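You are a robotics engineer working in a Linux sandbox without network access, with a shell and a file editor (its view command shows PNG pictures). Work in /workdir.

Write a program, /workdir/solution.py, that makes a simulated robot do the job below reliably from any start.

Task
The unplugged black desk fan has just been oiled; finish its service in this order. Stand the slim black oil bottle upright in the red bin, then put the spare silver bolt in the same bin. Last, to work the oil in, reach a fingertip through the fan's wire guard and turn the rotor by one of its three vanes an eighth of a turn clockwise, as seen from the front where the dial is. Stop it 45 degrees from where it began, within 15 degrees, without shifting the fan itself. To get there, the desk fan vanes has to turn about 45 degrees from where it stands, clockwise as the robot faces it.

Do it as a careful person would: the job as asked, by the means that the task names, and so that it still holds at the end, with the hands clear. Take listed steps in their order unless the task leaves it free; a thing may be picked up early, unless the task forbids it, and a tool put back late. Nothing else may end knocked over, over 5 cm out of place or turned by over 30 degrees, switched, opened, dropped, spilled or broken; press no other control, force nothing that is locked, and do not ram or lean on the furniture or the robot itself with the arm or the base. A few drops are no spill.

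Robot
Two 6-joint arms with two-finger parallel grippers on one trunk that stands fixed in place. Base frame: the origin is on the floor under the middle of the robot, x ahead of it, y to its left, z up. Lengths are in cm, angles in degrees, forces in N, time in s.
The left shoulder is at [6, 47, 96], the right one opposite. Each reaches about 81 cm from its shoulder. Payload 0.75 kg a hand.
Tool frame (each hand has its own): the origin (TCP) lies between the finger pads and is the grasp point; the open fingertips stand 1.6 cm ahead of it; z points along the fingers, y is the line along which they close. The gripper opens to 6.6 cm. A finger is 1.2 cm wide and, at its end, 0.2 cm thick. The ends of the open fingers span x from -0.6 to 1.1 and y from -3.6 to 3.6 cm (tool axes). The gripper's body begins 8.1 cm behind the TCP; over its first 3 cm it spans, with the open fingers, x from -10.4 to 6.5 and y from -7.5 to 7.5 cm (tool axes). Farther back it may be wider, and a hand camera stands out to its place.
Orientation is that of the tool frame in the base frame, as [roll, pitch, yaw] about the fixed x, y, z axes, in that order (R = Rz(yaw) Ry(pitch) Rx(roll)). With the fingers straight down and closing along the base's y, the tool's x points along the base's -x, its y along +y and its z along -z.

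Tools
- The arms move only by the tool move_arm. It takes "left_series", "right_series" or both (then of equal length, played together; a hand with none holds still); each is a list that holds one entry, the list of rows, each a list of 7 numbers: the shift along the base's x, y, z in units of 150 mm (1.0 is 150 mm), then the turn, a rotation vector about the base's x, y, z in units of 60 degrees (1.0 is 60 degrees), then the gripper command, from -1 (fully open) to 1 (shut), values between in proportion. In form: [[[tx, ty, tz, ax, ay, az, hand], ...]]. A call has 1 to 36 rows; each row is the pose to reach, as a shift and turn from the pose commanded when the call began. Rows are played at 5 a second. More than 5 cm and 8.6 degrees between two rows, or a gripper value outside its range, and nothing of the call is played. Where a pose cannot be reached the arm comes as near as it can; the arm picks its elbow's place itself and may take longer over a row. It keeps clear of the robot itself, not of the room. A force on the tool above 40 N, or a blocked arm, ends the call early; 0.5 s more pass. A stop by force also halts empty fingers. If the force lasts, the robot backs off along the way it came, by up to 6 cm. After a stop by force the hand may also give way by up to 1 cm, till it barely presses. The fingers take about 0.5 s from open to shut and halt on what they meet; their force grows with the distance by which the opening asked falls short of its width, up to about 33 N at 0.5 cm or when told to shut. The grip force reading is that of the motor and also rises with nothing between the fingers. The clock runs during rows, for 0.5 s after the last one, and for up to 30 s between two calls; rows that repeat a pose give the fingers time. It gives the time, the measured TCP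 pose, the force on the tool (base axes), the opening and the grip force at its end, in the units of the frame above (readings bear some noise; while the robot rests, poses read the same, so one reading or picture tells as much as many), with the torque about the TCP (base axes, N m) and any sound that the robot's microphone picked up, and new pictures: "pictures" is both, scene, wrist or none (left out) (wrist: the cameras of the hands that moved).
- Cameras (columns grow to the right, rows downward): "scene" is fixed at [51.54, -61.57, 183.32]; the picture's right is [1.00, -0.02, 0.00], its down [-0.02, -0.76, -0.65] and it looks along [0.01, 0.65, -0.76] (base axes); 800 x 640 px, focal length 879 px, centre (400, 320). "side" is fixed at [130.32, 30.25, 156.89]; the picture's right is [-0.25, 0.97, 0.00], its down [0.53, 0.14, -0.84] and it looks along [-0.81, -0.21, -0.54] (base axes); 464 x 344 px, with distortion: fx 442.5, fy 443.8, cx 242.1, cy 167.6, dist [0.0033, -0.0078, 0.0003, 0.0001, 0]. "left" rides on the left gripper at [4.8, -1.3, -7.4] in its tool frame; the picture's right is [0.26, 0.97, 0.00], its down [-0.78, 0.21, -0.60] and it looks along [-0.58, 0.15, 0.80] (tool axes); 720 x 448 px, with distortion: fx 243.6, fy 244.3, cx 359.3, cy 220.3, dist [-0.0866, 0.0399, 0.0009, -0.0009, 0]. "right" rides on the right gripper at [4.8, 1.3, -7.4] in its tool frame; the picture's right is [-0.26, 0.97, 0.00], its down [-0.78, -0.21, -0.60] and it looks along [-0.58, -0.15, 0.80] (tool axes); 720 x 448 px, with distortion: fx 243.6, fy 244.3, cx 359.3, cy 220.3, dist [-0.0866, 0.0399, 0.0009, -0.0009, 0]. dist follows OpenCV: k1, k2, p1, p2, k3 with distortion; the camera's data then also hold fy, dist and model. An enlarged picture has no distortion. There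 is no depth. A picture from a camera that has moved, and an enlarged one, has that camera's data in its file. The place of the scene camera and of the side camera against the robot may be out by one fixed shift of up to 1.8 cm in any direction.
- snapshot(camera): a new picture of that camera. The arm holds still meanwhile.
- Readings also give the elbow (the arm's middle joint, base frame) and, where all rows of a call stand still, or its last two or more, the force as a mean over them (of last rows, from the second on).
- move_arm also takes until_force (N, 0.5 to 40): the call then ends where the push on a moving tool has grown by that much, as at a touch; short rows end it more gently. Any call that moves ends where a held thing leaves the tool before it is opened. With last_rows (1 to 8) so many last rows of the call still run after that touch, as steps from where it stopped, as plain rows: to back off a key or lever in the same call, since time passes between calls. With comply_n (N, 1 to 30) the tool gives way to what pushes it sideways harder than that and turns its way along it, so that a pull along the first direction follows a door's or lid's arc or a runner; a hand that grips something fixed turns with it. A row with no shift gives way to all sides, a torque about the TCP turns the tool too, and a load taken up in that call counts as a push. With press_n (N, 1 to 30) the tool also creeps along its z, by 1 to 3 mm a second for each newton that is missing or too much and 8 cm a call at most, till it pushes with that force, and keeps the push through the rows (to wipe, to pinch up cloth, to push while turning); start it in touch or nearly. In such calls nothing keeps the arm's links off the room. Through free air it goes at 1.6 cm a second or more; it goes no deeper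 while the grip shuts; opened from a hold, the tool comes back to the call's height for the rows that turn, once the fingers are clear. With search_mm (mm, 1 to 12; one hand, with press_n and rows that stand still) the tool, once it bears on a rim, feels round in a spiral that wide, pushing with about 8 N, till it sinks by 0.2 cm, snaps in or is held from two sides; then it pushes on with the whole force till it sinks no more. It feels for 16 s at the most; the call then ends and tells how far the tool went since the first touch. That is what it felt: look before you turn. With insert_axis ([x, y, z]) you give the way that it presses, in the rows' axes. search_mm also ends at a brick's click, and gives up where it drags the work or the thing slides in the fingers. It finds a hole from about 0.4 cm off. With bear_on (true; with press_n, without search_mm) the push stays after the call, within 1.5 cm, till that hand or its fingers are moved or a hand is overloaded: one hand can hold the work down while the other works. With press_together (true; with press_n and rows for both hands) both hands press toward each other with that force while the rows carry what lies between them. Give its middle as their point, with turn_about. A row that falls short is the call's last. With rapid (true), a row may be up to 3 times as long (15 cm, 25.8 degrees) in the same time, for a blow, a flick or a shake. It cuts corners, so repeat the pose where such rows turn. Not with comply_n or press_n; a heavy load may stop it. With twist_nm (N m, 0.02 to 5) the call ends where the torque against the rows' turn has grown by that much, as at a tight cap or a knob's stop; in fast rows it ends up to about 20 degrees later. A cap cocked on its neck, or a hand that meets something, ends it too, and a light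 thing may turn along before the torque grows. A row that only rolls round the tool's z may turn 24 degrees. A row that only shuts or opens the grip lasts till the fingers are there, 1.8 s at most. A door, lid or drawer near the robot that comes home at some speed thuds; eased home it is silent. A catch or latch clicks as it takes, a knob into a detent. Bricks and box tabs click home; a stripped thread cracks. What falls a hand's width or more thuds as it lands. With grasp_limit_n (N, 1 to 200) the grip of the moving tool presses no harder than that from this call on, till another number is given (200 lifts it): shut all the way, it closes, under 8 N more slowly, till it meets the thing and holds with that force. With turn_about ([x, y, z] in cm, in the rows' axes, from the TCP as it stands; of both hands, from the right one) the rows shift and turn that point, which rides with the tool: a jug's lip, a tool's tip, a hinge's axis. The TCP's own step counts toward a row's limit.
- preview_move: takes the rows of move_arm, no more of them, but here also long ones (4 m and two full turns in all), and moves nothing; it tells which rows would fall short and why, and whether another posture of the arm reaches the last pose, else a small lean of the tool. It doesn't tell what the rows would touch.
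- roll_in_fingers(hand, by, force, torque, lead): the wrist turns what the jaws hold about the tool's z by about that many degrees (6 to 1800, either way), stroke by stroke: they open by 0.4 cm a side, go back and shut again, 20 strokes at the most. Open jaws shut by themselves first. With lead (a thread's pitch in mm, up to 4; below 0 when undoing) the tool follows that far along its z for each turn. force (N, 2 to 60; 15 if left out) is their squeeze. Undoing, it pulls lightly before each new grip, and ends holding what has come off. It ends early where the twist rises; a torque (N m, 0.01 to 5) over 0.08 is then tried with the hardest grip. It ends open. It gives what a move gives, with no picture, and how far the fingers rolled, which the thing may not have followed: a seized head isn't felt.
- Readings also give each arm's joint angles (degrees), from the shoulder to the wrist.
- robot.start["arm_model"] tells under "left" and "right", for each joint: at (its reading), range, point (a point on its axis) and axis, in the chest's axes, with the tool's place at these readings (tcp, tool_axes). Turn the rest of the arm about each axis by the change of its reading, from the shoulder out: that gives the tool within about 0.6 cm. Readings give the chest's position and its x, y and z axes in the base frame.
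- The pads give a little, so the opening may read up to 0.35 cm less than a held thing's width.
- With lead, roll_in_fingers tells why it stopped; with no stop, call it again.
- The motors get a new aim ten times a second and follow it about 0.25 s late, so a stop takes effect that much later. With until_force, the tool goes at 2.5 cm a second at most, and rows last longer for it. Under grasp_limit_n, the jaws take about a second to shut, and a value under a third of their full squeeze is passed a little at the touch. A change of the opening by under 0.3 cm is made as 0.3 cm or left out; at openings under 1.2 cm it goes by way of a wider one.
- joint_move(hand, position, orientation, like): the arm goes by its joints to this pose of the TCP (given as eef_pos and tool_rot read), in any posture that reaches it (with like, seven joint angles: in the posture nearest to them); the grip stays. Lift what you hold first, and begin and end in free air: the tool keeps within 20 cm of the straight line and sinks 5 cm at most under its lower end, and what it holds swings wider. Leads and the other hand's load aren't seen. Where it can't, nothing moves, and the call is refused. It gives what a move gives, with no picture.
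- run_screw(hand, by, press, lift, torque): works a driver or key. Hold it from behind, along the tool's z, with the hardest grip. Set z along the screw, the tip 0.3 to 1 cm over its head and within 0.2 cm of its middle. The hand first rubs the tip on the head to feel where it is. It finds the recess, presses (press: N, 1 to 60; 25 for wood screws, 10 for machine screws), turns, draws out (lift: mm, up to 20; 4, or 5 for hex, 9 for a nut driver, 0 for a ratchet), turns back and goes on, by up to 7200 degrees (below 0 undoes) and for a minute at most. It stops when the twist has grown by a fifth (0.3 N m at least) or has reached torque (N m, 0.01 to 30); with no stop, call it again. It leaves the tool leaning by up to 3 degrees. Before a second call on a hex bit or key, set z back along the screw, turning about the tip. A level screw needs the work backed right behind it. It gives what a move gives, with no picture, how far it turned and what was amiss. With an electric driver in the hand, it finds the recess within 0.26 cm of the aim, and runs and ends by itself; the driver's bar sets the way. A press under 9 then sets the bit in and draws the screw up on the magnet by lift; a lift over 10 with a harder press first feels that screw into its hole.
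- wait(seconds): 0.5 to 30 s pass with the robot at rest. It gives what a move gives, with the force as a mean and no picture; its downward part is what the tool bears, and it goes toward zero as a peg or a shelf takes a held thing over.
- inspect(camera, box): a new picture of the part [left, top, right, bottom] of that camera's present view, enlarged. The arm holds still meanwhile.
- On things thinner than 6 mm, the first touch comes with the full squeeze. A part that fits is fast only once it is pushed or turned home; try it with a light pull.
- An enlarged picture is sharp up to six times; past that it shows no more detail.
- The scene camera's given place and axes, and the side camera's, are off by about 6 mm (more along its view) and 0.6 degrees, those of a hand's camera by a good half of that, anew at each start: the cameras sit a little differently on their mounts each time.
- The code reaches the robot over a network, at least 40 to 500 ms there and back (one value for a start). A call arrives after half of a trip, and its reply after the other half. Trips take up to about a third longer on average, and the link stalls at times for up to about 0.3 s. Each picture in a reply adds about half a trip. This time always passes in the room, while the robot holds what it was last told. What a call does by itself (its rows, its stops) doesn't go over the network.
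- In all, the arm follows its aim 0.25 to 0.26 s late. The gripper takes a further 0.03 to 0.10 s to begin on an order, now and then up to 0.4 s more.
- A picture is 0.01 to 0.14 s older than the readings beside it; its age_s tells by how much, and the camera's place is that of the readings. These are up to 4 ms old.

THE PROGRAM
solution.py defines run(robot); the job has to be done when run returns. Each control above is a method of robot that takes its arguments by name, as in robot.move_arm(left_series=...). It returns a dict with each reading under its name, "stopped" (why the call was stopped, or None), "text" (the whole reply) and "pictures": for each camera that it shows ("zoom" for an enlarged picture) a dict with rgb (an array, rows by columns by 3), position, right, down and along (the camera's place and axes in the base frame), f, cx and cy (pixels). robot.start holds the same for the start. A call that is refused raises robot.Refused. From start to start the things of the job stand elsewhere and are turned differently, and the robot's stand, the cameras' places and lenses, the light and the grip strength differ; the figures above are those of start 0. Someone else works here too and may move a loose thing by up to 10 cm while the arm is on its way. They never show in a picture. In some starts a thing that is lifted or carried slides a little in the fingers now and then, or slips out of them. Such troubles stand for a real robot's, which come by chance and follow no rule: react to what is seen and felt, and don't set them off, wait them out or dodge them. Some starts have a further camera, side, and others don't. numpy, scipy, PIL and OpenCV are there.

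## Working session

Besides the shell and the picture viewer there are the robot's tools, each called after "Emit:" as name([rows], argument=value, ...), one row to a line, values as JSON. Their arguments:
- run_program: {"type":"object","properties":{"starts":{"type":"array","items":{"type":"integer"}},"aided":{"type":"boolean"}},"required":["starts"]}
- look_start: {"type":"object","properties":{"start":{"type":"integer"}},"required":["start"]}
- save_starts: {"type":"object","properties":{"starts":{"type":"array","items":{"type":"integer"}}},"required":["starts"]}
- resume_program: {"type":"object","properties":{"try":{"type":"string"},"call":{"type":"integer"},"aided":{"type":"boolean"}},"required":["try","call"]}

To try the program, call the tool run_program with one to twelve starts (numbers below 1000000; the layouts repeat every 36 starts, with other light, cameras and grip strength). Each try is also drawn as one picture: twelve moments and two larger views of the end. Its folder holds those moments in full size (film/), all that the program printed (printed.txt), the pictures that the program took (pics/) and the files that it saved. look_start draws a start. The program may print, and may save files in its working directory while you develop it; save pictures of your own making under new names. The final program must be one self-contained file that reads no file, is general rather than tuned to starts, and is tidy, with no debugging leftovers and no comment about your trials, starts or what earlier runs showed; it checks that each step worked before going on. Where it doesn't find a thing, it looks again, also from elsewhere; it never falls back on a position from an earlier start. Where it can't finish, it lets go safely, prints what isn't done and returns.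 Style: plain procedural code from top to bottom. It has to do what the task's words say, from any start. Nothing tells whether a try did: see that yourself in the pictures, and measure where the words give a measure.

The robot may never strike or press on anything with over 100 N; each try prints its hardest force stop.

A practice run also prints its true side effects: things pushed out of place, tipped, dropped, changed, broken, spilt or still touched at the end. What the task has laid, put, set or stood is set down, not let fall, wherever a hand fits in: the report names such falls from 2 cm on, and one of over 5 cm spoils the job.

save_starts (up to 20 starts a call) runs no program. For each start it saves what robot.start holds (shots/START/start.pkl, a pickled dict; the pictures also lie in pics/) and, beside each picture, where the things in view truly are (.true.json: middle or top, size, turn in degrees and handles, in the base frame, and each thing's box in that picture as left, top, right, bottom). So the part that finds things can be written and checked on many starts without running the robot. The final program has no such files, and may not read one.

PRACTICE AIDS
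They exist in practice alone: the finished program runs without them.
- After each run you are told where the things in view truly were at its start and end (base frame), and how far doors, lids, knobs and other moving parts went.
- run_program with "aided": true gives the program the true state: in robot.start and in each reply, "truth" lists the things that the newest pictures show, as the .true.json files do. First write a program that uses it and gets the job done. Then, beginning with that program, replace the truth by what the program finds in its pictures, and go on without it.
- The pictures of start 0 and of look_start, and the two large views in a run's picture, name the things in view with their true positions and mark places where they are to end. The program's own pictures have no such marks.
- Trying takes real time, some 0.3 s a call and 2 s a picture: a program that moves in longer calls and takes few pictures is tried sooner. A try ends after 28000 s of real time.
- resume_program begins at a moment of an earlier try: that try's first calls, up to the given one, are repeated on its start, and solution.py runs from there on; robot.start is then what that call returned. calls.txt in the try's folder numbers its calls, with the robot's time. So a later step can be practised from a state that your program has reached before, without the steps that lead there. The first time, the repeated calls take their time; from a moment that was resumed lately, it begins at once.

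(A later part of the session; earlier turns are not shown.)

```bash
cd /workdir && cat src/d_fan.py src/e_things.py src/g_look.py
```

```text
# ---------------------------------------------------------------- the fan
# Its frame lies in the middle of the guard's rim, with x along the shaft, away from the dial.
# Angles round the shaft count anticlockwise from the right, as seen from the front.

WIRE_PITCH = 7.5
VANE = 34  # The angle from a vane's middle to its edges.


def outward(a):
    return np.stack([0 * np.asarray(a), -cosd(a), sind(a)], -1)


def guard_edges():
    """Badge, middle ring, rim and wires: points, tangents, facing, weights and half widths."""
    parts = []
    a = np.arange(0, 360, 2.5)
    for x, r, half, facing, weight in ((-4.38, 3.9, 0, (-1, 0), 1), (-3.76, 8.34, 0, (-1, 0.15), 2),
                                       (0, 13.06, 0.3, (-0.6, 1), 2)):
        parts.append((x * X + r * outward(a), outward(a + 90), unit(facing[0] * X + facing[1] * outward(a)),
                      np.full(len(a), weight), half * (-1) ** np.arange(len(a))))
    wire = [(-4.18, 4.1), (-3.67, 8.39), (-3.49, 9.77), (-3.14, 10.76), (-2.32, 11.72), (-1.46, 12.27), (-0.49, 12.6)]
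    a = np.arange(0, 360, WIRE_PITCH)
    for first, second, count in zip(wire, wire[1:], (4, 1, 1, 1, 1, 1)):
        for (x, r), (dx, dr) in zip(*segment(first, second, count)):
            parts.append((x * X + r * outward(a), dx * X + dr * outward(a), dx * outward(a) - dr * X,
                          np.full(len(a), 1.4 if count == 1 else 1), 0 * a))
    return joined(parts)


def fit_guard(view, fan, pivot, spread, blurs, starts):
    """The fan's pose in a picture, from a guess that is right to 'spread' (degrees about the pivot, cm)."""
    points, tangents, facing, weights, half = guard_edges()
    points, tangents = points @ fan[1].T + fan[0], tangents @ fan[1].T
    to_eye = unit(view["position"] - points)
    weights = weights * np.clip(((facing @ fan[1].T * to_eye).sum(1) + 0.05) / 0.3, 0, 1)
    points = points + half[:, None] * unit(np.cross(tangents, to_eye))
    middle = np.array(view["rgb"].shape[1::-1]) / 2
    in_frame = (np.abs(project(view, points) - middle) < middle + 20).all(1)
    seen = (weights > 0) & in_frame & (to_eye @ view["along"] < -0.3)
    if seen.sum() < 30:
        return fan, 0
    points, tangents, weights = points[seen] - pivot, tangents[seen], weights[seen]

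    def model(x):
        return points @ turn(x[:3]).T + pivot + x[3:], tangents @ turn(x[:3]).T, weights

    x, score = fit_edges(view, model, np.repeat(spread, 3), blurs, starts, view.get("free", 1))
    return (turn(x[:3]) @ (fan[0] - pivot) + pivot + x[3:], turn(x[:3]) @ fan[1]), score


def find_guard(view, fan, pivot):
    """The same from a rough guess."""
    fan, _ = fit_guard(view, fan, pivot, (4, 2), (14, 9, 5, 3), 700)
    return fit_guard(view, fan, fan[0], (3, 0.7), (4, 2.5, 1.5, 1), 300)


def vane_angle(view, fan):
    """Where a vane's middle stands, from -60 to 60 degrees, and how much darker the vanes are than their gaps."""
    trials = np.arange(-60, 60.0)
    side, past, r = np.mgrid[-1:2:2, -7.5:8:1, 6.5:10.6:0.5].reshape(3, -1)
    angles = trials[:, None, None] + np.c_[[0, 120, 240]] + side * (VANE + past)
    points = 1.9 * side[:, None] * X + r[:, None] * outward(angles)
    dark = -np.log(cv2.medianBlur(view["rgb"].mean(2).astype(np.float32), 5) + 15)
    dark[view["free"] == 0] = np.nan
    values = np.ma.masked_invalid(sample(dark, project(view, placed(points, *fan))))
    contrast = (values[..., past < 0].mean(2) - values[..., past > 0].mean(2)).mean(1).filled(0)
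    return trials[np.argmax(contrast)], contrast.max()


# ---------------------------------------------------------------- finding the things
# Bottle and bolt have their frames in their middles, with z toward cap and head.
# The frames of the bin and of the fan's foot lie on the table.

TABLE, TABLE_FRONT = 85.0, 48.5
BIN = np.array([5.7, 7.95, 5.9])
BIN_MOUTH = BIN * [(1, -1, 1), (1, 1, 1), (-1, 1, 1), (-1, -1, 1), (1, -1, 0.53), (-1, -1, 0.53)]
BIN_HULL = np.r_[BIN_MOUTH, BIN_MOUTH * (1, 1, 0)]
BOTTLE_PROFILE = np.array([(-6.5, 1.75), (2.5, 1.75), (3.5, 1.55), (4.8, 0.93), (6.5, 0.93)])
BOTTLE_HULL = np.concatenate([r * heading(np.arange(0, 360, 45)) + h * Z for h, r in ((-6.7, 2), (3.5, 2), (6.7, 1.1))])
LYING = about(Y, 90)


def turned_outline(profile, spacing):
    """Edges of a round thing that is seen from its x side: points, and the normals of the two faces at each."""
    parts = []
    for (h0, r0), (h1, r1) in zip(profile, profile[1:]):
        for a in (-90, 90):
            points, _ = segment(r0 * heading(a) + h0 * Z, r1 * heading(a) + h1 * Z, int((h1 - h0) / spacing + 0.5))
            parts.append((points, *(0 * points + heading(a + k) for k in (-45, 45))))
    for (h, r), end in ((profile[0], -Z), (profile[-1], Z)):
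        ring = heading(np.arange(0, 360, 360 / (2 * np.ceil(4 * r / spacing + 1))))
        parts.append((r * ring + h * Z, ring, 0 * ring + end))
    return joined(parts)


def bin_outline():
    """The same for the bin, whose last wall is lower."""
    corners = np.array([(1, -1, 0), (1, 1, 0), (-1, 1, 0), (-1, -1, 0)]) * BIN
    faces, parts = np.array([X, Y, -X, -Y]), []
    for k, height in enumerate((BIN[2], BIN[2], BIN[2], 3.15)):
        a, b = corners[k - 4], corners[k - 3]
        edges = (a, b, -Z), (a + height * Z, b + height * Z, Z), (a, a + BIN[2] * Z, faces[k - 1])
        for first, second, other in edges:
            points, _ = segment(first, second, int(norm(second - first) / 1.4))
            parts.append((points, 0 * points + faces[k], 0 * points + other))
    return joined(parts)


def bolt_outline():
    """The same for the parts of the bolt that shine: the ridge of the shank and the top of the head. Here x is up."""
    edges = [((0.3, 0.36, -2.8), (0.3, 0.36, 2.1), 7, Y), ((0.3, 0, -2.9), (0.3, 0.2, -2.9), 2, -Z),
             ((0.85, 0.5, 2.35), (0.85, 0.5, 2.8), 2, Y), ((0.85, 0, 2.9), (0.85, 0.4, 2.9), 2, Z)]
    parts = []
    for first, second, count, normal in edges:
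        points, _ = segment(first, second, count)
        for mirror in (1, 1 - 2 * Y):
            parts.append((points * mirror, *(0 * points + normal * mirror + k * X for k in (-99, 99))))
    return joined(parts)


# For each thing: its outline, the colour inside, the colour that must not be outside, and how far off to probe.
SHAPES = {
    "bottle": (turned_outline(BOTTLE_PROFILE, 0.7), "black", "black", (0.12, 0.35, 0.9)),
    "bolt": (bolt_outline(), "silver", "foreign", (0.15, 0.36)),
    "bolt in shade": (bolt_outline(), "silver", "silver", (0.15, 0.36)),
    "bolt in bin": (bolt_outline(), "light", "light", (0.15, 0.36)),
    "bin": (bin_outline(), "red", "red", (0.2, 0.6, 1.6)),
    "foot": (turned_outline([(0, 10.2), (0.8, 10.2)], 2.5), "black", "black", (0.2, 0.7, 2.0))}


def sample(image, pixels):
    """Values of an image at pixels; not a number outside it."""
    flat = (pixels.reshape(len(pixels), -1, 2) - 0.5).astype(np.float32)
    values = cv2.remap(image, flat, None, cv2.INTER_LINEAR, borderValue=[np.nan] * 4)
    return values.reshape(*pixels.shape[:-1], *image.shape[2:])


def colour_maps(view):
    """How black, red and silver each pixel is, judged against the colour of the table."""
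    if "colours" not in view:
        image = cv2.GaussianBlur(view["rgb"].astype(np.float32), (0, 0), 0.7)
        image[view.get("free", 1) == 0] = np.nan
        grid = np.mgrid[TABLE_FRONT:75:0.5, -45:35:0.5, TABLE:TABLE + 1].reshape(3, 1, -1).transpose(1, 2, 0)
        top = sample(image, project(view, grid))[0]
        top = top[top[:, 0] < 1.3 * top[:, 1]]
        bright = top[np.argsort(top[:, 1])][len(top) * 6 // 10:len(top) * 9 // 10]
        r, g, b = np.moveaxis(image / (np.median(bright, 0) if len(bright) else 150), -1, 0).astype(np.float32)
        red = np.clip(((r - g) / (r + g + 0.1) - 0.08) / 0.35, 0, 1)
        black = np.clip((1 - np.sqrt(np.maximum(r, g))) / 0.6, 0, 1) * (1 - 0.7 * red * red)
        silver = np.clip(((r + b) / 2 - g - np.abs(r - b) / 6) / 0.1, 0, 1)
        silver *= np.clip(3 * g - 1, 0, 1) * np.clip(2 - 2.5 * red, 0, 1)
        view["colours"] = dict(red=red, black=black, silver=silver, light=np.clip(2 * g - 0.6, 0, 1),
                               foreign=np.maximum(np.maximum(silver, red), 2 * black - 0.8))
    return view["colours"]


def outline_score(view, name, p, R):
    """For many poses, by how much the thing's colour is stronger inside its outline than outside, less a threshold."""
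    (points, first, second), *colours, depths = SHAPES[name]
    if name != "bin":
        side = unit(np.cross(R[..., 2], Z if "bolt" in name else view["position"] - p) + 1e-9)
        R = np.stack([np.cross(side, R[..., 2]), side, R[..., 2]], -1)
    eye = np.einsum("nk,nkj->nj", view["position"] - p, R)
    rim = (eye @ first.T - (points * first).sum(1)) * (eye @ second.T - (points * second).sum(1)) < 0
    share = rim / rim.sum(1, keepdims=True).clip(1)
    steps = np.multiply.outer(depths, unit(first + second))
    inside, outside = (sample(colour_maps(view)[colour], project(view, placed(probes.reshape(-1, 3), p, R)))
                       for colour, probes in zip(colours, (points - steps, points + steps)))
    contrast = (inside - outside).reshape(len(p), len(depths), -1)
    seen = (np.isfinite(contrast).mean(1) * share).sum(1)
    return (np.nan_to_num(contrast - 0.2).mean(1) * share).sum(1) - np.maximum(0.4 - seen, 0)


def fit_thing(view, name, pose, span, count):
    """The best pose within 'span' (x and y, z, turn about z, tilt) of a guess, and its score."""
    def poses(x):
        return pose[0] + x[:, :3], turn(x[:, [4, 5, 5]] * [1, 1, 0]) @ about(Z, x[:, 3]) @ pose[1]

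    def cost(x):
        return (x / span) ** 2 @ [0.005, 0.005, 0.015, 0.005, 0.015, 0.015] - outline_score(view, name, *poses(x))

    def colour(x, points):
        return np.nan_to_num(sample(colour_maps(view)[SHAPES[name][1]], project(view, placed(points, *poses(x)))))

    def shine(x):
        return colour(x, np.outer([-2, 0, 2], Z) - 0.3 * X).sum(1)

    def slimness(x):
        core = np.outer([-5.5, -3, 0, 2, 4.5], Z)
        return (colour(x, core) - np.maximum(colour(x, core + 3 * Y), colour(x, core - 3 * Y))).sum(1)

    span = np.r_[np.broadcast_to(span[0], 2), span[1:], span[-1]]
    promise = shine if "bolt" in name else slimness if name == "bottle" and span[3] > 90 else None
    x, costs = search(cost, np.zeros(6), span, count, promise=promise)
    return tuple(v[0] for v in poses(x[:1])), -costs[0]


def covered(view, points):
    """The pixels inside the outline round some points."""
    hull = np.zeros(view["rgb"].shape[:2], np.uint8)
    return cv2.fillConvexPoly(hull, cv2.convexHull(project(view, points).astype(np.int32)), 1) > 0


def unhidden(view, world, name):
    """A view less what the bottle and the bin's walls may hide of a thing."""
    hidden = False
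    if name != "bottle" and "bottle" in world:
        hidden = covered(view, placed(BOTTLE_HULL, *world["bottle"]))
    if name in RODS and "bin" in world:
        mouth, whole = (covered(view, placed(corners, *world["bin"])) for corners in (BIN_MOUTH, BIN_HULL))
        hidden = hidden | (~mouth & (whole | (name == "bolt")) if in_bin(world, name) else whole & (name == "bolt"))
    return {**view, "colours": {k: np.where(hidden, np.float32("nan"), v) for k, v in colour_maps(view).items()}}


def levelled(name, pose):
    """The pose as it would be at rest on a level table, and how high its origin then lies."""
    R = pose[1]
    if name in RODS and R[2, 2] < 0.7:
        return (pose[0], about(Z, angle(R[1, 2], R[0, 2])) @ LYING), RODS[name]["radius"]
    return (pose[0], about(Z, angle(R[1, 0], R[0, 0]))), STANDING if name == "bottle" else 0


def in_bin(world, name):
    if name not in world or "bin" not in world:
        return False
    return (np.abs((world[name][0] - world["bin"][0]) @ world["bin"][1]) < BIN)[:2].all()


def refit(view, world, name, span, count=800, shaded=False):
    """Fit a thing again near where it is thought to be, which may be in the hand's shade."""
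    shape = name
    if name == "bolt" and (shaded or in_bin(world, name)):
        shape = "bolt in bin" if in_bin(world, name) else "bolt in shade"
    return fit_thing(unhidden(view, world, name), shape, levelled(name, world[name])[0], span, count)


# ---------------------------------------------------------------- looking and travelling

SEEN = {"bin": 0.3, "foot": 0.09, "bottle": 0.25, "bolt": 0.25}  # The least score at which a thing counts as seen.

# Places from which a hand camera surveys the table: position, heading, tilt and spin. The first is the arm's rest.
LOOKOUTS = {"left": [(38, 19, 115, -35, 26, 0), (52, 17, 111, -35, 42, 160), (45, 3, 112, -48, 20, 0)],
            "right": [(38, -19, 113, 15, 34, 0), (47, -20, 109, 30, 45, -160), (42, -34, 112, 25, 15, 0)]}


def travel(robot, arm, world, goal, load=None):
    """Go round the things to a posture. With a load it goes in legs, and ends if the load gives way in the fingers."""
    width = arm["width"]
    for _ in range(3):
        for leg in np.array_split(plan_way(arm, world, goal, load), 3 if load else 1):
            ran = play(robot, arm, leg)
            if load and abs(arm["width"] - width) > 0.5:
                return False
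            if not ran:
                break
        if ran:
            return True
    return False


def stand_off(robot, arm, world, place):
    """Take the open hand to a lookout."""
    goal = inverse(arm, np.array(place[:3], float), about(Z, place[3]) @ about(Y, 180 - place[4]) @ about(Z, place[5]))
    if np.abs(goal - arm["q"]).max() > 4:
        travel(robot, arm, world, goal)
    if arm["opening"] < OPEN:
        play(robot, arm, [arm["q"]], opening=OPEN, hold=2)


def fixed_views(robot, shifts):
    """New pictures of the fixed cameras, each with the shift that brings it into line with the arms."""
    return [{**carried(robot.snapshot(camera=camera)["pictures"][camera], shift, np.eye(3)), "name": camera}
            for camera, shift in shifts.items()]


def near(reach, yaw):
    """The span in which to search for a thing that rests on the table."""
    return reach, 0.3, yaw, 0.3


def on_table(name, pose):
    (p, R), height = levelled(name, pose)
    return np.r_[p[:2], TABLE + height], np.eye(3) if name == "foot" else R


def agreed_fit(views, world, name):
    """Fit a thing in each view. The pose on which the fits agree, and their joint score.
    The fixed cameras are brought into line by the bin, so its place is taken from the first view that shows it well."""
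    fits = [(pose, score) for pose, score in (refit(view, world, name, near(3.5, 12)) for view in views) if score > 0]
    if not fits:
        return None, 0
    places, scores = np.array([pose[0] for pose, _ in fits]), np.array([score for _, score in fits])
    groups = scores * (norm(places - places[:, None]) < (5 if name == "bin" else 1.8))
    weights = groups[np.argmax(groups.sum(1))]
    p, R = fits[np.argmax(weights > weights.sum() / (len(views) + 2))][0]
    return (p if name == "bin" else np.average(places, 0, weights), R), weights.sum()


def likelihood(world, name, pose, last):
    """Things mostly stay where they last were, and seldom leave the bin."""
    if last is None:
        return 1
    if norm(pose[0] - last[0]) < 2:
        return 1.4
    return 0.6 if in_bin({**world, name: last}, name) and not in_bin({**world, name: pose}, name) else 1


def find(views, world, name, last=None):
    """Look for a thing all over the table; the pose that the views together support best, or None."""
    guesses = {"bin": [(0, np.eye(3), 180, 6000)],
               "foot": [(0, np.eye(3), 1, 3000)],
               "bolt": [(0.85, LYING, 180, 20000)],
               "bottle": [(STANDING, np.eye(3), 1, 6000), (1.75, LYING, 180, 8000)]}[name]
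    candidates = []
    for view in views:
        for height, R, yaw, count in guesses:
            guess = np.array([62, -5, TABLE + height]), R
            candidates.append(fit_thing(unhidden(view, world, name), name, guess, near((16, 38), yaw), count))
        if last is not None:
            candidates.append(refit(view, {**world, name: on_table(name, last)}, name, near(4, 20)))
        if name == "bolt" and "bin" in world:
            inside = {**world, name: (world["bin"][0] + 1.1 * Z, LYING)}
            candidates.append(refit(view, inside, name, near(7, 180), 4000))
    best, most, tried = None, SEEN[name], []
    for pose, score in sorted(candidates, key=lambda candidate: -candidate[1]):
        if score < 0.03 or any(norm(pose[0] - p) < 3 for p in tried):
            continue
        tried.append(pose[0])
        for flip in (0, 180) if name in RODS and pose[1][2, 2] < 0.7 else (0,):
            fit, support = agreed_fit(views, {**world, name: (pose[0], about(Z, flip) @ pose[1])}, name)
            if support and support * likelihood(world, name, fit, last) > most:
                best, most = fit, support * likelihood(world, name, fit, last)
    return best and on_table(name, best)


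def misalignment(view, world):
    """The shift of a fixed camera that lays the bin and the fan's foot on their outlines, if it shows them."""
    def cost(x):
        scores = [outline_score(view, name, world[name][0] - x, np.tile(world[name][1], (len(x), 1, 1)))
                  for name in ("bin", "foot") if name in world]
        return 0.001 * (x ** 2).sum(1) - np.sum(np.maximum(scores, -0.05), 0)

    x, costs = search(cost, np.zeros(3), (7, 7, 0), 800, 15)
    return x[0] * (costs[0] < -0.06)


def locate(views, world, shifts):
    """The things that the views show. Once the bin is found, the fixed cameras are brought into line."""
    found = {}
    for name in ("bin", "foot", "bottle", "bolt"):
        pose = find(views, found, name, world.get(name))
        if pose is not None:
            found[name] = pose
        for k, view in enumerate(views):
            if pose is not None and name == "bin" and "name" in view:
                shift = misalignment(view, {**world, **found})
                views[k], shifts[view["name"]] = carried(view, shift, np.eye(3)), shifts[view["name"]] + shift
    return found


def survey(robot, arms, shifts, world, in_doubt=False):
    """Find the things anew with all cameras. While one is missing, or if in doubt, look from other places as well.
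    A bolt that was laid in the bin and shows nowhere else lies hidden behind the wall or the bottle."""
    views = []
    for k in range(3):
        for hand, arm in arms.items():
            stand_off(robot, arm, world, LOOKOUTS[hand][k])
        views = [look(robot, arm) for arm in arms.values()] + (views or fixed_views(robot, shifts))
        found = locate(views, world, shifts)
        world.update(found)
        if len(found) == 4 and not in_doubt:
            break
    for hand, arm in arms.items():
        stand_off(robot, arm, world, LOOKOUTS[hand][0])
    for name in set(world) - set(found) - ({"bolt"} if in_bin(world, "bolt") else set()):
        del world[name]
```

```bash
cd /workdir && cat src/f_plan.py src/h_true.py src/h_xhold.py
```

```text
# ---------------------------------------------------------------- planning
# 'world' holds the pose of each thing that has been found. A 'hold' is a thing's middle and axis in the tool frame,
# and a 'load' is the name of a held thing with its hold.

RODS = {"bottle": dict(radius=1.75, half=5.2, grip=(0.3, 0, 0.2), along=(0.2, 0.5), opening=(5.2, 6.6), slope=50,
                       widths=(2.7, 3.9), slide=2, rise=0, looks=(14, 6), near=0.04, easy=1.0, above=9.5, gap=0),
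        "bolt": dict(radius=0.85, half=2.2, grip=(0.32, 0, 0.85), along=(-0.3, 0.9), opening=(2.4, 3.4), slope=24,
                     widths=(0.5, 2.1), slide=0, rise=3, looks=(10, 4.5), near=0.15, easy=1.6, above=8.5, gap=3.6)}
AIMS = [(30, 50), (0, 50), (0, 180)]  # Middles and spans of the tool's two leans and of its spin.
LONGEST_FALL = 4.5
STANDING = 6.5
TOWARD_CAMERA = unit((4.5, 0, -7.6))
BLOCKED = 10
FOOT_TO_RIM = np.array([-3.6, 0, 26.5])
CART = np.array([48, 30, 97.5])  # Beyond this corner, to the left and below, may stand the cart at the table's end.
OTHER_HAND = {"left": (35, -20, 121), "right": (36, 20, 124)}  # Where it rests while this one works.

# Balls (x, y, z, radius) that fill a finger, counted from its pad, and the rest of the hand.
FINGER_BALLS = np.array([(0.3, 0.2, 1.1, 0.5), (-0.35, 0.65, -0.5, 0.55), (0.7, 0.65, -0.5, 0.55),
                         (-0.8, 1.2, -2.5, 0.9), (0.8, 1.2, -2.5, 0.9), (-1.3, 1.8, -5, 1.3), (0.3, 1.8, -5, 1.3),
                         (2, 1.8, -5, 1.3), (0, 2, -7.5, 2.2), (0, 1.9, -10, 2.5)])
HAND_BALLS = np.array([(0, 0, -11, 4), (0, 0, -15, 3.6), (0, 0, -20, 3.6), (-5, 0, -12, 2), (-8.6, 0, -11.3, 3),
                       (5, 0, -8.3, 1.9)])


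def hand_balls(opening):
    finger = FINGER_BALLS + [0, opening / 2, 0, 0]
    return np.r_[finger, finger * [1, -1, 1, 1], HAND_BALLS]


def box_distance(a, b):
    return np.hypot(np.maximum(a, 0), np.maximum(b, 0)) + np.minimum(np.maximum(a, b), 0)


def distance(name, pose, points):
    """How far points are from a thing; the foot stands for the whole fan."""
    x, y, z = np.moveaxis((points - pose[0]) @ pose[1], -1, 0)
    if name == "bin":
        wall = box_distance(np.abs(x) - BIN[0] + 0.15, np.abs(y) - BIN[1] + 0.15)
        return box_distance(np.abs(wall) - 0.15, z - BIN[2])
    if name == "foot":
        guard = box_distance(np.abs(x - FOOT_TO_RIM[0]) - 1.5, np.hypot(y, z - FOOT_TO_RIM[2]) - 10.5) - 3
        columns = [box_distance(np.hypot(x - at, y) - r, z - height)
                   for at, r, height in ((0, 10.3, 1.5), (-6.3, 3.5, 5.7), (6, 7, 34))]
        return np.min([guard] + columns, 0)
    return np.sqrt(x * x + y * y + np.maximum(np.abs(z) - RODS[name]["half"], 0) ** 2) - RODS[name]["radius"]


def tight(room):
    """Falls from 1 toward 0 as room grows, and is BLOCKED or more where next to none is left."""
    return np.where(room > 0.2, np.exp(-np.abs(room)), BLOCKED + 20 * (0.2 - room))


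def strain(arm, world, q, opening, load=None, landing=False, care=1):
    """How near the arm, and its load, come to limits and things; more 'care' asks for more room."""
    elbow, wrist, p, R = linkage(arm, q)
    balls = hand_balls(opening)
    forearm = wrist[..., None, :] + np.c_[[0.2, 0.4, 0.65]] * (elbow - wrist)[..., None, :]
    centres = [placed(balls[:, :3], p, R), forearm]
    radii, may_land = np.r_[balls[:, 3], 3.6, 3.6, 3], np.r_[balls[:, 2] > -1, 0, 0, 0]
    if load:
        rod, (middle, axis) = RODS[load["name"]], load["hold"]
        core = middle[..., None, :] + np.c_[np.linspace(-1, 1, 5)] * rod["half"] * axis[..., None, :]
        centres.append(placed(core, p, R))
        radii, may_land = np.r_[radii, [rod["radius"]] * 5], np.r_[may_land, [1] * 5]
    centres = np.concatenate(centres, -2)
    total = tight(joint_margin(arm, q) / 9)
    over_table = box_distance(TABLE_FRONT - 2 - centres[..., 0], centres[..., 2] - TABLE)
    total += tight((over_table - radii + 4 * landing * may_land).min(-1) / 0.8 / care)
    total += tight((norm(centres - OTHER_HAND[arm["hand"]]) - 11 - radii).min(-1) / 0.7 / care)
    total += tight((norm(np.maximum((CART - centres) * [1, 1, -1], 0)) - radii).min(-1) / 0.7 / care)
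    for name, weight, scale in (("foot", 1, 1.3), ("bin", 1, 0.8), ("bottle", 2, 1), ("bolt", 1, 0.7)):
        if name in world:
            total += weight * tight((distance(name, world[name], centres) - radii).min(-1) / scale / care)
    return total


def without(world, name):
    return {key: value for key, value in world.items() if key != name}


def apply(R, v):
    return (R @ v[..., None])[..., 0]


def aimed(arm, point, out, side, spin):
    """A tool rotation: leaning from straight down, away from the shoulder and sideways, then spun about the fingers."""
    to_point = point - arm["shoulder"]
    lean = turn(np.stack([side, -out, 0 * out], -1))
    return about(Z, angle(to_point[..., 1], to_point[..., 0])) @ lean @ about(Y, 180) @ about(Z, spin)


def taking(arm, name, middle, axis, along, *aim):
    """The tool pose that closes the fingers squarely on a thing, 'along' from its middle, and the hold that gives."""
    R = aimed(arm, middle, *aim)
    closing = unit(np.cross(R[..., 2], axis) + 1e-9)
    closing = closing * np.where((closing * R[..., 1]).sum(-1, keepdims=True) < 0, -1, 1)
    R = np.stack([np.cross(closing, R[..., 2]), closing, R[..., 2]], -1)
    held_axis = apply(np.swapaxes(R, -1, -2), axis)
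    hold = RODS[name]["grip"] - along[..., None] * held_axis, held_axis
    return (middle - apply(R, hold[0]), R), hold


def leaving(arm, world, name, hold, in_bin, u, v, gap, *aim):
    """The tool pose that leaves a thing at (u, v) in the bin or on the table; its middle, axis and fall to rest."""
    p, frame = (world["bin"][0] + 0.3 * Z, world["bin"][1]) if in_bin else (TABLE * Z, np.eye(3))
    point, up = p + np.stack([u, v, 0 * u], -1) @ frame.T, frame[:, 2]
    R = aimed(arm, point, *aim)
    axis = apply(R, hold[1])
    if name == "bottle":
        R = turn(unit(np.cross(axis, up) + 1e-9) * np.degrees(np.arccos((axis @ up).clip(-1, 1)))[..., None]) @ R
        axis, rest, fall = 0 * axis + up, STANDING, 0 * gap
    else:
        rest, fall = RODS[name]["radius"], gap + 2.3 * np.abs(axis @ up)
    middle = point + (rest + fall)[..., None] * up
    return (middle - apply(R, hold[0]), R), middle, axis, fall


def backed(name, pose, far):
    """A tool pose on the way to or from a thing: along the fingers for the bottle, steeply for the bolt."""
    return pose[0] + np.expand_dims(far, -1) * unit(RODS[name]["rise"] * Z - pose[1][..., 2]), pose[1]


def station_cost(arm, world, name, pose, hold, takes, gap=0):
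    """How tight it is to take a thing or leave it at a tool pose, and to come and go with it and without."""
    R, rod = pose[1], RODS[name]
    empty = inverse(arm, *backed(name, pose, np.c_[[0, 2.5, 5, 8, 12]]))
    laden = inverse(arm, *raised(pose, np.c_[[0, 0.27, 0.6, 1]] * (rod["above"] - gap)))
    cost = np.r_[strain(arm, world, empty, rod["opening"][takes], landing=True),
                 strain(arm, world, laden, rod["widths"][1], dict(name=name, hold=hold), landing=True)].max(0)
    if takes:
        slope = np.degrees(np.arccos(-R[..., 2, 2].clip(-1, 1)))
        cost += 2.5 * R[..., 2, 1] ** 2 + 0.1 * (slope / rod["slope"]) ** 3
        cost += tight((0.95 - np.abs(hold[1][:, 2])) / 0.03)
    if takes and name == "bottle":  # The hand comes from the cap's side, and its camera sees the bottle's flanks.
        cost += BLOCKED * (hold[1][:, 2] > 0.3) + tight((0.75 - hold[1] @ TOWARD_CAMERA) / 0.04)
    return cost


def swing_cost(arm, name, hold, first, last):
    """How far the joints have to go between two postures, and how far the bottle would tip on that way."""
    R = linkage(arm, first + np.reshape([0.25, 0.5, 0.75], (3, 1, 1)) * (last - first))[3]
    tipping = 1 - apply(R, hold[1])[..., 2].mean(0)
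    return 0.2 * (np.abs(last - first).max(-1) / 180) ** 2 + 3 * tipping * (name == "bottle")


def leaving_cost(arm, world, name, pose, hold, gap, fall):
    falling = 0.1 * gap + 0.25 * fall ** 2 + tight(4 * (LONGEST_FALL - fall))
    return station_cost(arm, world, name, pose, hold, False, gap) + falling


def spots_in_bin(name):
    """Middles and spans of u, v and the gap."""
    return [(0, 4.2), (0, 6.4), (RODS[name]["gap"] / 2,) * 2]


def hindrance(arms, world, name):
    """A function of the bottle's spot in the bin: by how much it makes it harder to leave the bolt there afterwards."""
    if name != "bottle":
        return None
    arm, hold, others = arms["left"], (np.array(RODS["bolt"]["grip"]), X), without(without(world, name), "bolt")

    def cost(x):
        pose, _, _, fall = leaving(arm, world, "bolt", hold, True, *x.T)
        return leaving_cost(arm, others, "bolt", pose, hold, x[:, 2], fall)

    x, costs = search(cost, *np.array(spots_in_bin("bolt") + AIMS).T, 20000, 6, 300)
    balls = hand_balls(RODS["bolt"]["opening"][0])
    centres = placed(balls[:, :3], *leaving(arm, world, "bolt", hold, True, *x.T)[0])
    grid = [np.linspace(-span, span, 17) for _, span in spots_in_bin(name)[:2]]
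    spots = placed(np.stack(np.meshgrid(*grid, STANDING, indexing="ij"), -1), *world["bin"])
    room = (distance(name, (spots[..., None, :], np.eye(3)), centres) - balls[:, 3]).min(-1)
    extra = (costs + 2 * tight(room / 1.2)).min(-1)
    return RegularGridInterpolator(grid, np.minimum(extra - extra.min(), 3))


def plan_carry(arm, world, name, partner=None, hold=None, hinders=None):
    """Choose a hold, unless one is given, and a spot: in the bin, or on the table for the partner arm to take over."""
    others, rod = without(world, name), RODS[name]
    spots = [(TABLE_FRONT + 8, 5), (0, 15), (0, 0)] if partner else spots_in_bin(name)
    middle, span = np.array([rod["along"]] + AIMS + spots + AIMS + [rod["along"]] + AIMS).T

    def carry(x):
        taken, held = arm["pose"], hold
        if hold is None:
            taken, held = taking(arm, name, world[name][0], world[name][1][:, 2], *x.T[:4])
        return taken, held, *leaving(arm, world, name, held, partner is None, *x.T[4:10])

    def cost(x):
        taken, held, pose, place, axis, fall = carry(x)
        total = leaving_cost(arm, others, name, pose, held, x[:, 6], fall)
        total += swing_cost(arm, name, held, inverse(arm, *taken), inverse(arm, *pose))
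        if hold is None:
            total += station_cost(arm, others, name, taken, held, True) + 0.02 * (x[:, 0] - rod["along"][0]) ** 2
            total += 0.05 * rod["slide"] * x[:, 0]
        if partner:
            if name == "bolt":
                place, axis = place - fall[:, None] * Z, unit(axis * [1, 1, 0] + 1e-9)
            total += station_cost(partner, others, name, *taking(partner, name, place, axis, *x.T[10:]), True)
            total += 0.5 * tight((place[:, 0] - TABLE_FRONT - 2.5) / 1.5) + 0.15 * fall ** 2
        elif hinders:
            total += hinders(x[:, 4:6])
        return total

    (x, *_), costs = search(cost, middle, span, 4000, 100, 250)
    _, _, pose, place, axis, fall = carry(x)
    R = np.eye(3) if name == "bottle" else about(Z, angle(axis[1], axis[0])) @ LYING
    return dict(name=name, arm=arm, partner=partner, cost=costs[0], grip=x[:4], spot=pose, gap=x[6], fall=fall,
                rest=on_table(name, (place, R)))


def way_cost(arm, world, q, load):
    """The cost of ways through free air, mostly that of their tightest places. An empty hand is to stay high.
    A load needs room to slide in the fingers. It is carried low and well over the table, and the bottle upright."""
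    opening, risk = max(arm["width"], arm["opening"]), np.zeros(q.shape[:-1])
    p, R = linkage(arm, q)[2:]
    if load is None:
        costs = strain(arm, world, q, opening, care=2.5) + 0.1 * np.maximum(TABLE + 17 - p[..., 2], 0)
    else:
        rod, (middle, axis) = RODS[load["name"]], load["hold"]
        costs = strain(arm, world, q, opening, {**load, "hold": (middle - rod["slide"] * axis, axis)}, True, 2.5)
        middle, axis = p + R @ middle, R @ axis
        height = middle[..., 2] - TABLE - rod["half"] * np.abs(axis[..., 2]) - rod["radius"]
        risk += 0.04 * height + np.maximum(3.5 - height, 0) ** 2 + 2 * norm(axis - Z) * (load["name"] == "bottle")
        risk += 0.002 * (height + 3) * np.maximum(TABLE_FRONT + 9 - middle[..., 0], 0) ** 2
        risk += costs ** 2 + 0.2 * norm(np.gradient(middle, axis=0)) ** 2
    return (costs ** 6).mean(0) ** (1 / 6) + risk.mean(0)


def plan_way(arm, world, goal, load):
    """Joint angles along a way to the goal that bows out, early and late, so as to ease its tightest places."""
    share = np.linspace(0, 1, 49)[1:, None, None]

    def path(bows):
        bow = (1 - share) ** 2 * bows[:, :6] + share ** 2 * bows[:, 6:]
        return arm["q"] + share * (goal - arm["q"]) + 8 * share * (1 - share) * bow

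    def cost(bows):
        return way_cost(arm, world, path(bows), load) + 5e-5 * (bows ** 2).sum(1)

    span = np.minimum(np.abs(goal - arm["q"]).max(), [25, 30, 30, 40, 40, 40] * 2)
    return path(search(cost, np.zeros(12), span, 400, 40)[0][:1])[1::2, 0]


# ---------------------------------------------------------------- calibrating the arms on the fan's guard
# The errors are nine for each arm (six joints and the shoulder's place) and three for the fan (x, y and its turn).

ERROR_SIZES = np.array([2, 0.5, 0.5, 5, 2.5, 3, 1, 0.6, 1] * 2 + [4, 4, 3])
ARM_ERRORS = {"left": slice(0, 9), "right": slice(9, 18)}

# Places from which a hand camera looks at the guard, in unlike postures. Headings count from the way to the fan.
GUARD_VIEWS = {"left": [(32, 3, 108, 45, 85, 70), (46, 4, 124, 25, 85, -150), (47, 2, 123, -5, 75, 10),
                        (46, 6, 105, -50, 65, -65), (46, 4, 110, -55, 100, -90)],
               "right": [(47, -23, 113, 20, 25, 15), (47, -47, 112, 15, 70, 115), (47, -19, 120, 65, 90, 95),
                         (47, -33, 124, -35, 85, 145), (46, -14, 109, -10, 90, 125)]}


def expected_guard(sight, errors):
    """The guard's pose in the tool frame, if the readings have these errors."""
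    error = errors[ARM_ERRORS[sight["arm"]["hand"]]]
    p, R = linkage(sight["arm"], sight["q"] + error[:6])[2:]
    return (sight["rim"] + errors[18:] * [1, 1, 0] - p - error[6:]) @ R, R.T @ about(Z, errors[20])


def misfit(sight, errors, with_roll=True):
    """How far the guard is seen from where it is expected, in units of the usual scatter."""
    p, R = expected_guard(sight, errors)
    twist = turn_vector(R.T @ sight["guard"][1])
    return np.r_[(sight["guard"][0] - p) / 0.2, with_roll * wrap(twist[0], WIRE_PITCH) / 0.8, twist[1:] / 1.2]


def explain_sights(sights):
    """The errors that account for the sights of the guard, or None if too few of them agree."""
    def residuals(x, chosen, with_roll):
        return np.concatenate([misfit(sights[k], x, with_roll) for k in chosen] + [x / ERROR_SIZES])

    errors, agreed = 0 * ERROR_SIZES, []
    for pivot_share in (1, 0, 0.5, 1):
        for k, sight in enumerate(sights):
            if k not in agreed:
                guess = expected_guard(sight, errors)
                pivot = guess[0] + pivot_share * (sight["view"]["position"] - guess[0])
                guard, score = find_guard(sight["view"], guess, pivot)
                if score > sight["score"]:
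                    sight.update(guard=guard, score=score)
        clear = [k for k, sight in enumerate(sights) if sight["score"] > 0.3]
        for with_roll, loss in ((False, "soft_l1"), (True, "cauchy")):
            errors = least_squares(residuals, errors, loss=loss, f_scale=2, args=(clear, with_roll)).x
        agreed = [k for k in clear if norm(misfit(sights[k], errors)) < 6]
        if len(agreed) == len(sights):
            break
    hands = [sights[k]["arm"]["hand"] for k in agreed]
    return errors if min(map(hands.count, ARM_ERRORS)) >= 3 else None


def calibrate_arms(robot, arms, world):
    """Correct both arms' readings, so that they and the fan agree. False if the guard was not seen well enough."""
    rim, sights = world["foot"][0] + FOOT_TO_RIM, []
    for hand, arm in arms.items():
        for x, y, z, facing, tilt, spin in GUARD_VIEWS[hand]:
            stand_off(robot, arm, world, (x, y, z, facing + angle(rim[1] - y, rim[0] - x), tilt, spin))
            sights.append(dict(view=take_picture(robot, arm), q=arm["q"], arm=arm, rim=rim, score=0))
        stand_off(robot, arm, world, LOOKOUTS[hand][0])
    errors = explain_sights(sights)
    if errors is None:
        return False
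    for hand, arm in arms.items():
        joints, shift = np.split(errors[ARM_ERRORS[hand]], [6])
        arm.update(offset=joints, shift=shift, shoulder=arm["shoulder"] + shift,
                   q=arm["q"] + joints, aim=arm["aim"] + joints)
        arm["pose"] = linkage(arm, arm["q"])[2:]
    world["foot"] = world["foot"][0] + errors[18:] * [1, 1, 0], np.eye(3)
    return True


# ---------------------------------------------------------------- the hold on a thing

def holding(arm, name):
    low, high = RODS[name]["widths"]
    return low < arm["width"] < high


def held_pose(arm, hold):
    p, R = arm["pose"]
    side = unit(np.cross(Y, hold[1]))
    return p + R @ hold[0], R @ np.column_stack([side, np.cross(hold[1], side), hold[1]])


def hold_of(arm, pose):
    """The hold on a thing at a pose, once the fingers have centred it."""
    p, R = arm["pose"]
    return R.T @ (pose[0] - p) * [1, 0, 1], unit(R.T @ pose[1][:, 2] * [1, 0, 1])


def flank_pixels(view, middle, axis):
    """The two halves of the bottle's outline in the picture of the hand that holds it, for many holds."""
    h, rim = np.linspace(-STANDING, STANDING, 40), np.array([0.1, 0.3, 0.55, 0.8])
    r = np.interp(h, *BOTTLE_PROFILE.T)
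    height = ((view["position"] - middle) * axis).sum(-1, keepdims=True)
    toward = view["position"] - middle - height * axis
    a = np.degrees(np.arccos(np.clip((r + np.gradient(r, h) * (height - h)) / norm(toward)[:, None], -1, 1)))
    a = np.c_[a[:, :1] * rim, a, a[:, -1:] * rim[::-1] + 180 * (height > STANDING) * (1 - rim[::-1])]
    r, h = (np.pad(v, len(rim), "edge")[:, None] for v in (r, h))
    frame = np.stack([unit(toward), unit(np.cross(axis, toward)), axis], -1)
    return project(view, placed(r * heading(np.array([-a, a])) + h * Z, middle, frame))


def see_hold(view, hold, shades, swing, slides, shifts):
    """The hold that fits the bottle's outline and its known shades (label 1, black -1), and the shades then seen.
    From the given hold it may have swung between the pads, slid along its axis and shifted across it."""
    maps = edge_maps(view["rgb"], view["free"])
    field = edge_field(maps, 3) + edge_field(maps, 1.5)
    grey = cv2.GaussianBlur(view["rgb"].max(2).astype(np.float32), (0, 0), 2)
    light = np.clip(8 * grey / np.float32(np.percentile(grey, 85)) - 3.5, -1, 1) * view["free"]
    low, high = np.transpose([(-swing, swing), slides, shifts, (-0.2, 0.2), (-0.03, 0.03)])
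    grip, label, black = np.array(RODS["bottle"]["grip"]), np.maximum(shades, 0), np.maximum(-shades, 0)

    def holds(x):
        R = about(Y, x[:, 0])
        axis = R @ hold[1]
        middle = grip + R @ (hold[0] - grip) - x[:, [1]] * axis + x[:, [2]] * np.cross(Y, axis)
        return middle + x[:, [3]] * Y, axis + x[:, [4]] * Y

    def lightness(pixels):
        left, right = pixels[:, :, 4:30, None]
        return np.nan_to_num(sample(light, left + (right - left) * np.c_[np.linspace(0.05, 0.95, 10)]))

    def cost(x):
        pixels = flank_pixels(view, *holds(x))
        normals = unit(np.gradient(pixels, axis=2) + 1e-9)[..., ::-1] * [-1, 1]
        a, b = (edge_response(field, *flank) for flank in zip(pixels, normals))
        seen = lightness(pixels)
        match = 2.2 * (label * seen).sum((1, 2)) / (10 + label.sum()) - 8 * (black * seen.clip(0)).mean((1, 2))
        return 0.7 * ((x / (high - low)) ** 2).sum(1) - (a + b + np.minimum(a, b)).mean(1) - match

    best = search(cost, (low + high) / 2, (high - low) / 2, 3000, 50)[0][:1]
    return tuple(v[0] for v in holds(best * [1, 1, 1, 0, 0])), lightness(flank_pixels(view, *holds(best)))


def has_slid(robot, arm, load):
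    """Whether the load has left the fingers, or the bottle has slid or swung in them; its new hold is then noted."""
    if not holding(arm, load["name"]):
        take_reading(arm, robot.wait(seconds=1))
    if load["name"] == "bolt" or arm["width"] < EMPTY:
        return arm["width"] < EMPTY
    view, (middle, axis) = take_picture(robot, arm), load["hold"]
    reach = np.array((-2, 4) if holding(arm, "bottle") else (3, 6.8)) - (RODS["bottle"]["grip"] - middle) @ axis
    hold, _ = see_hold(view, load["hold"], load["shades"], 35, np.maximum(reach, (-0.5, 0.5)), (-0.75, 0.75))
    slid = hold[1] @ axis < cosd(5) or norm(hold[0] - middle) > 1.2
    if slid:
        load["hold"] = hold
    return slid
```

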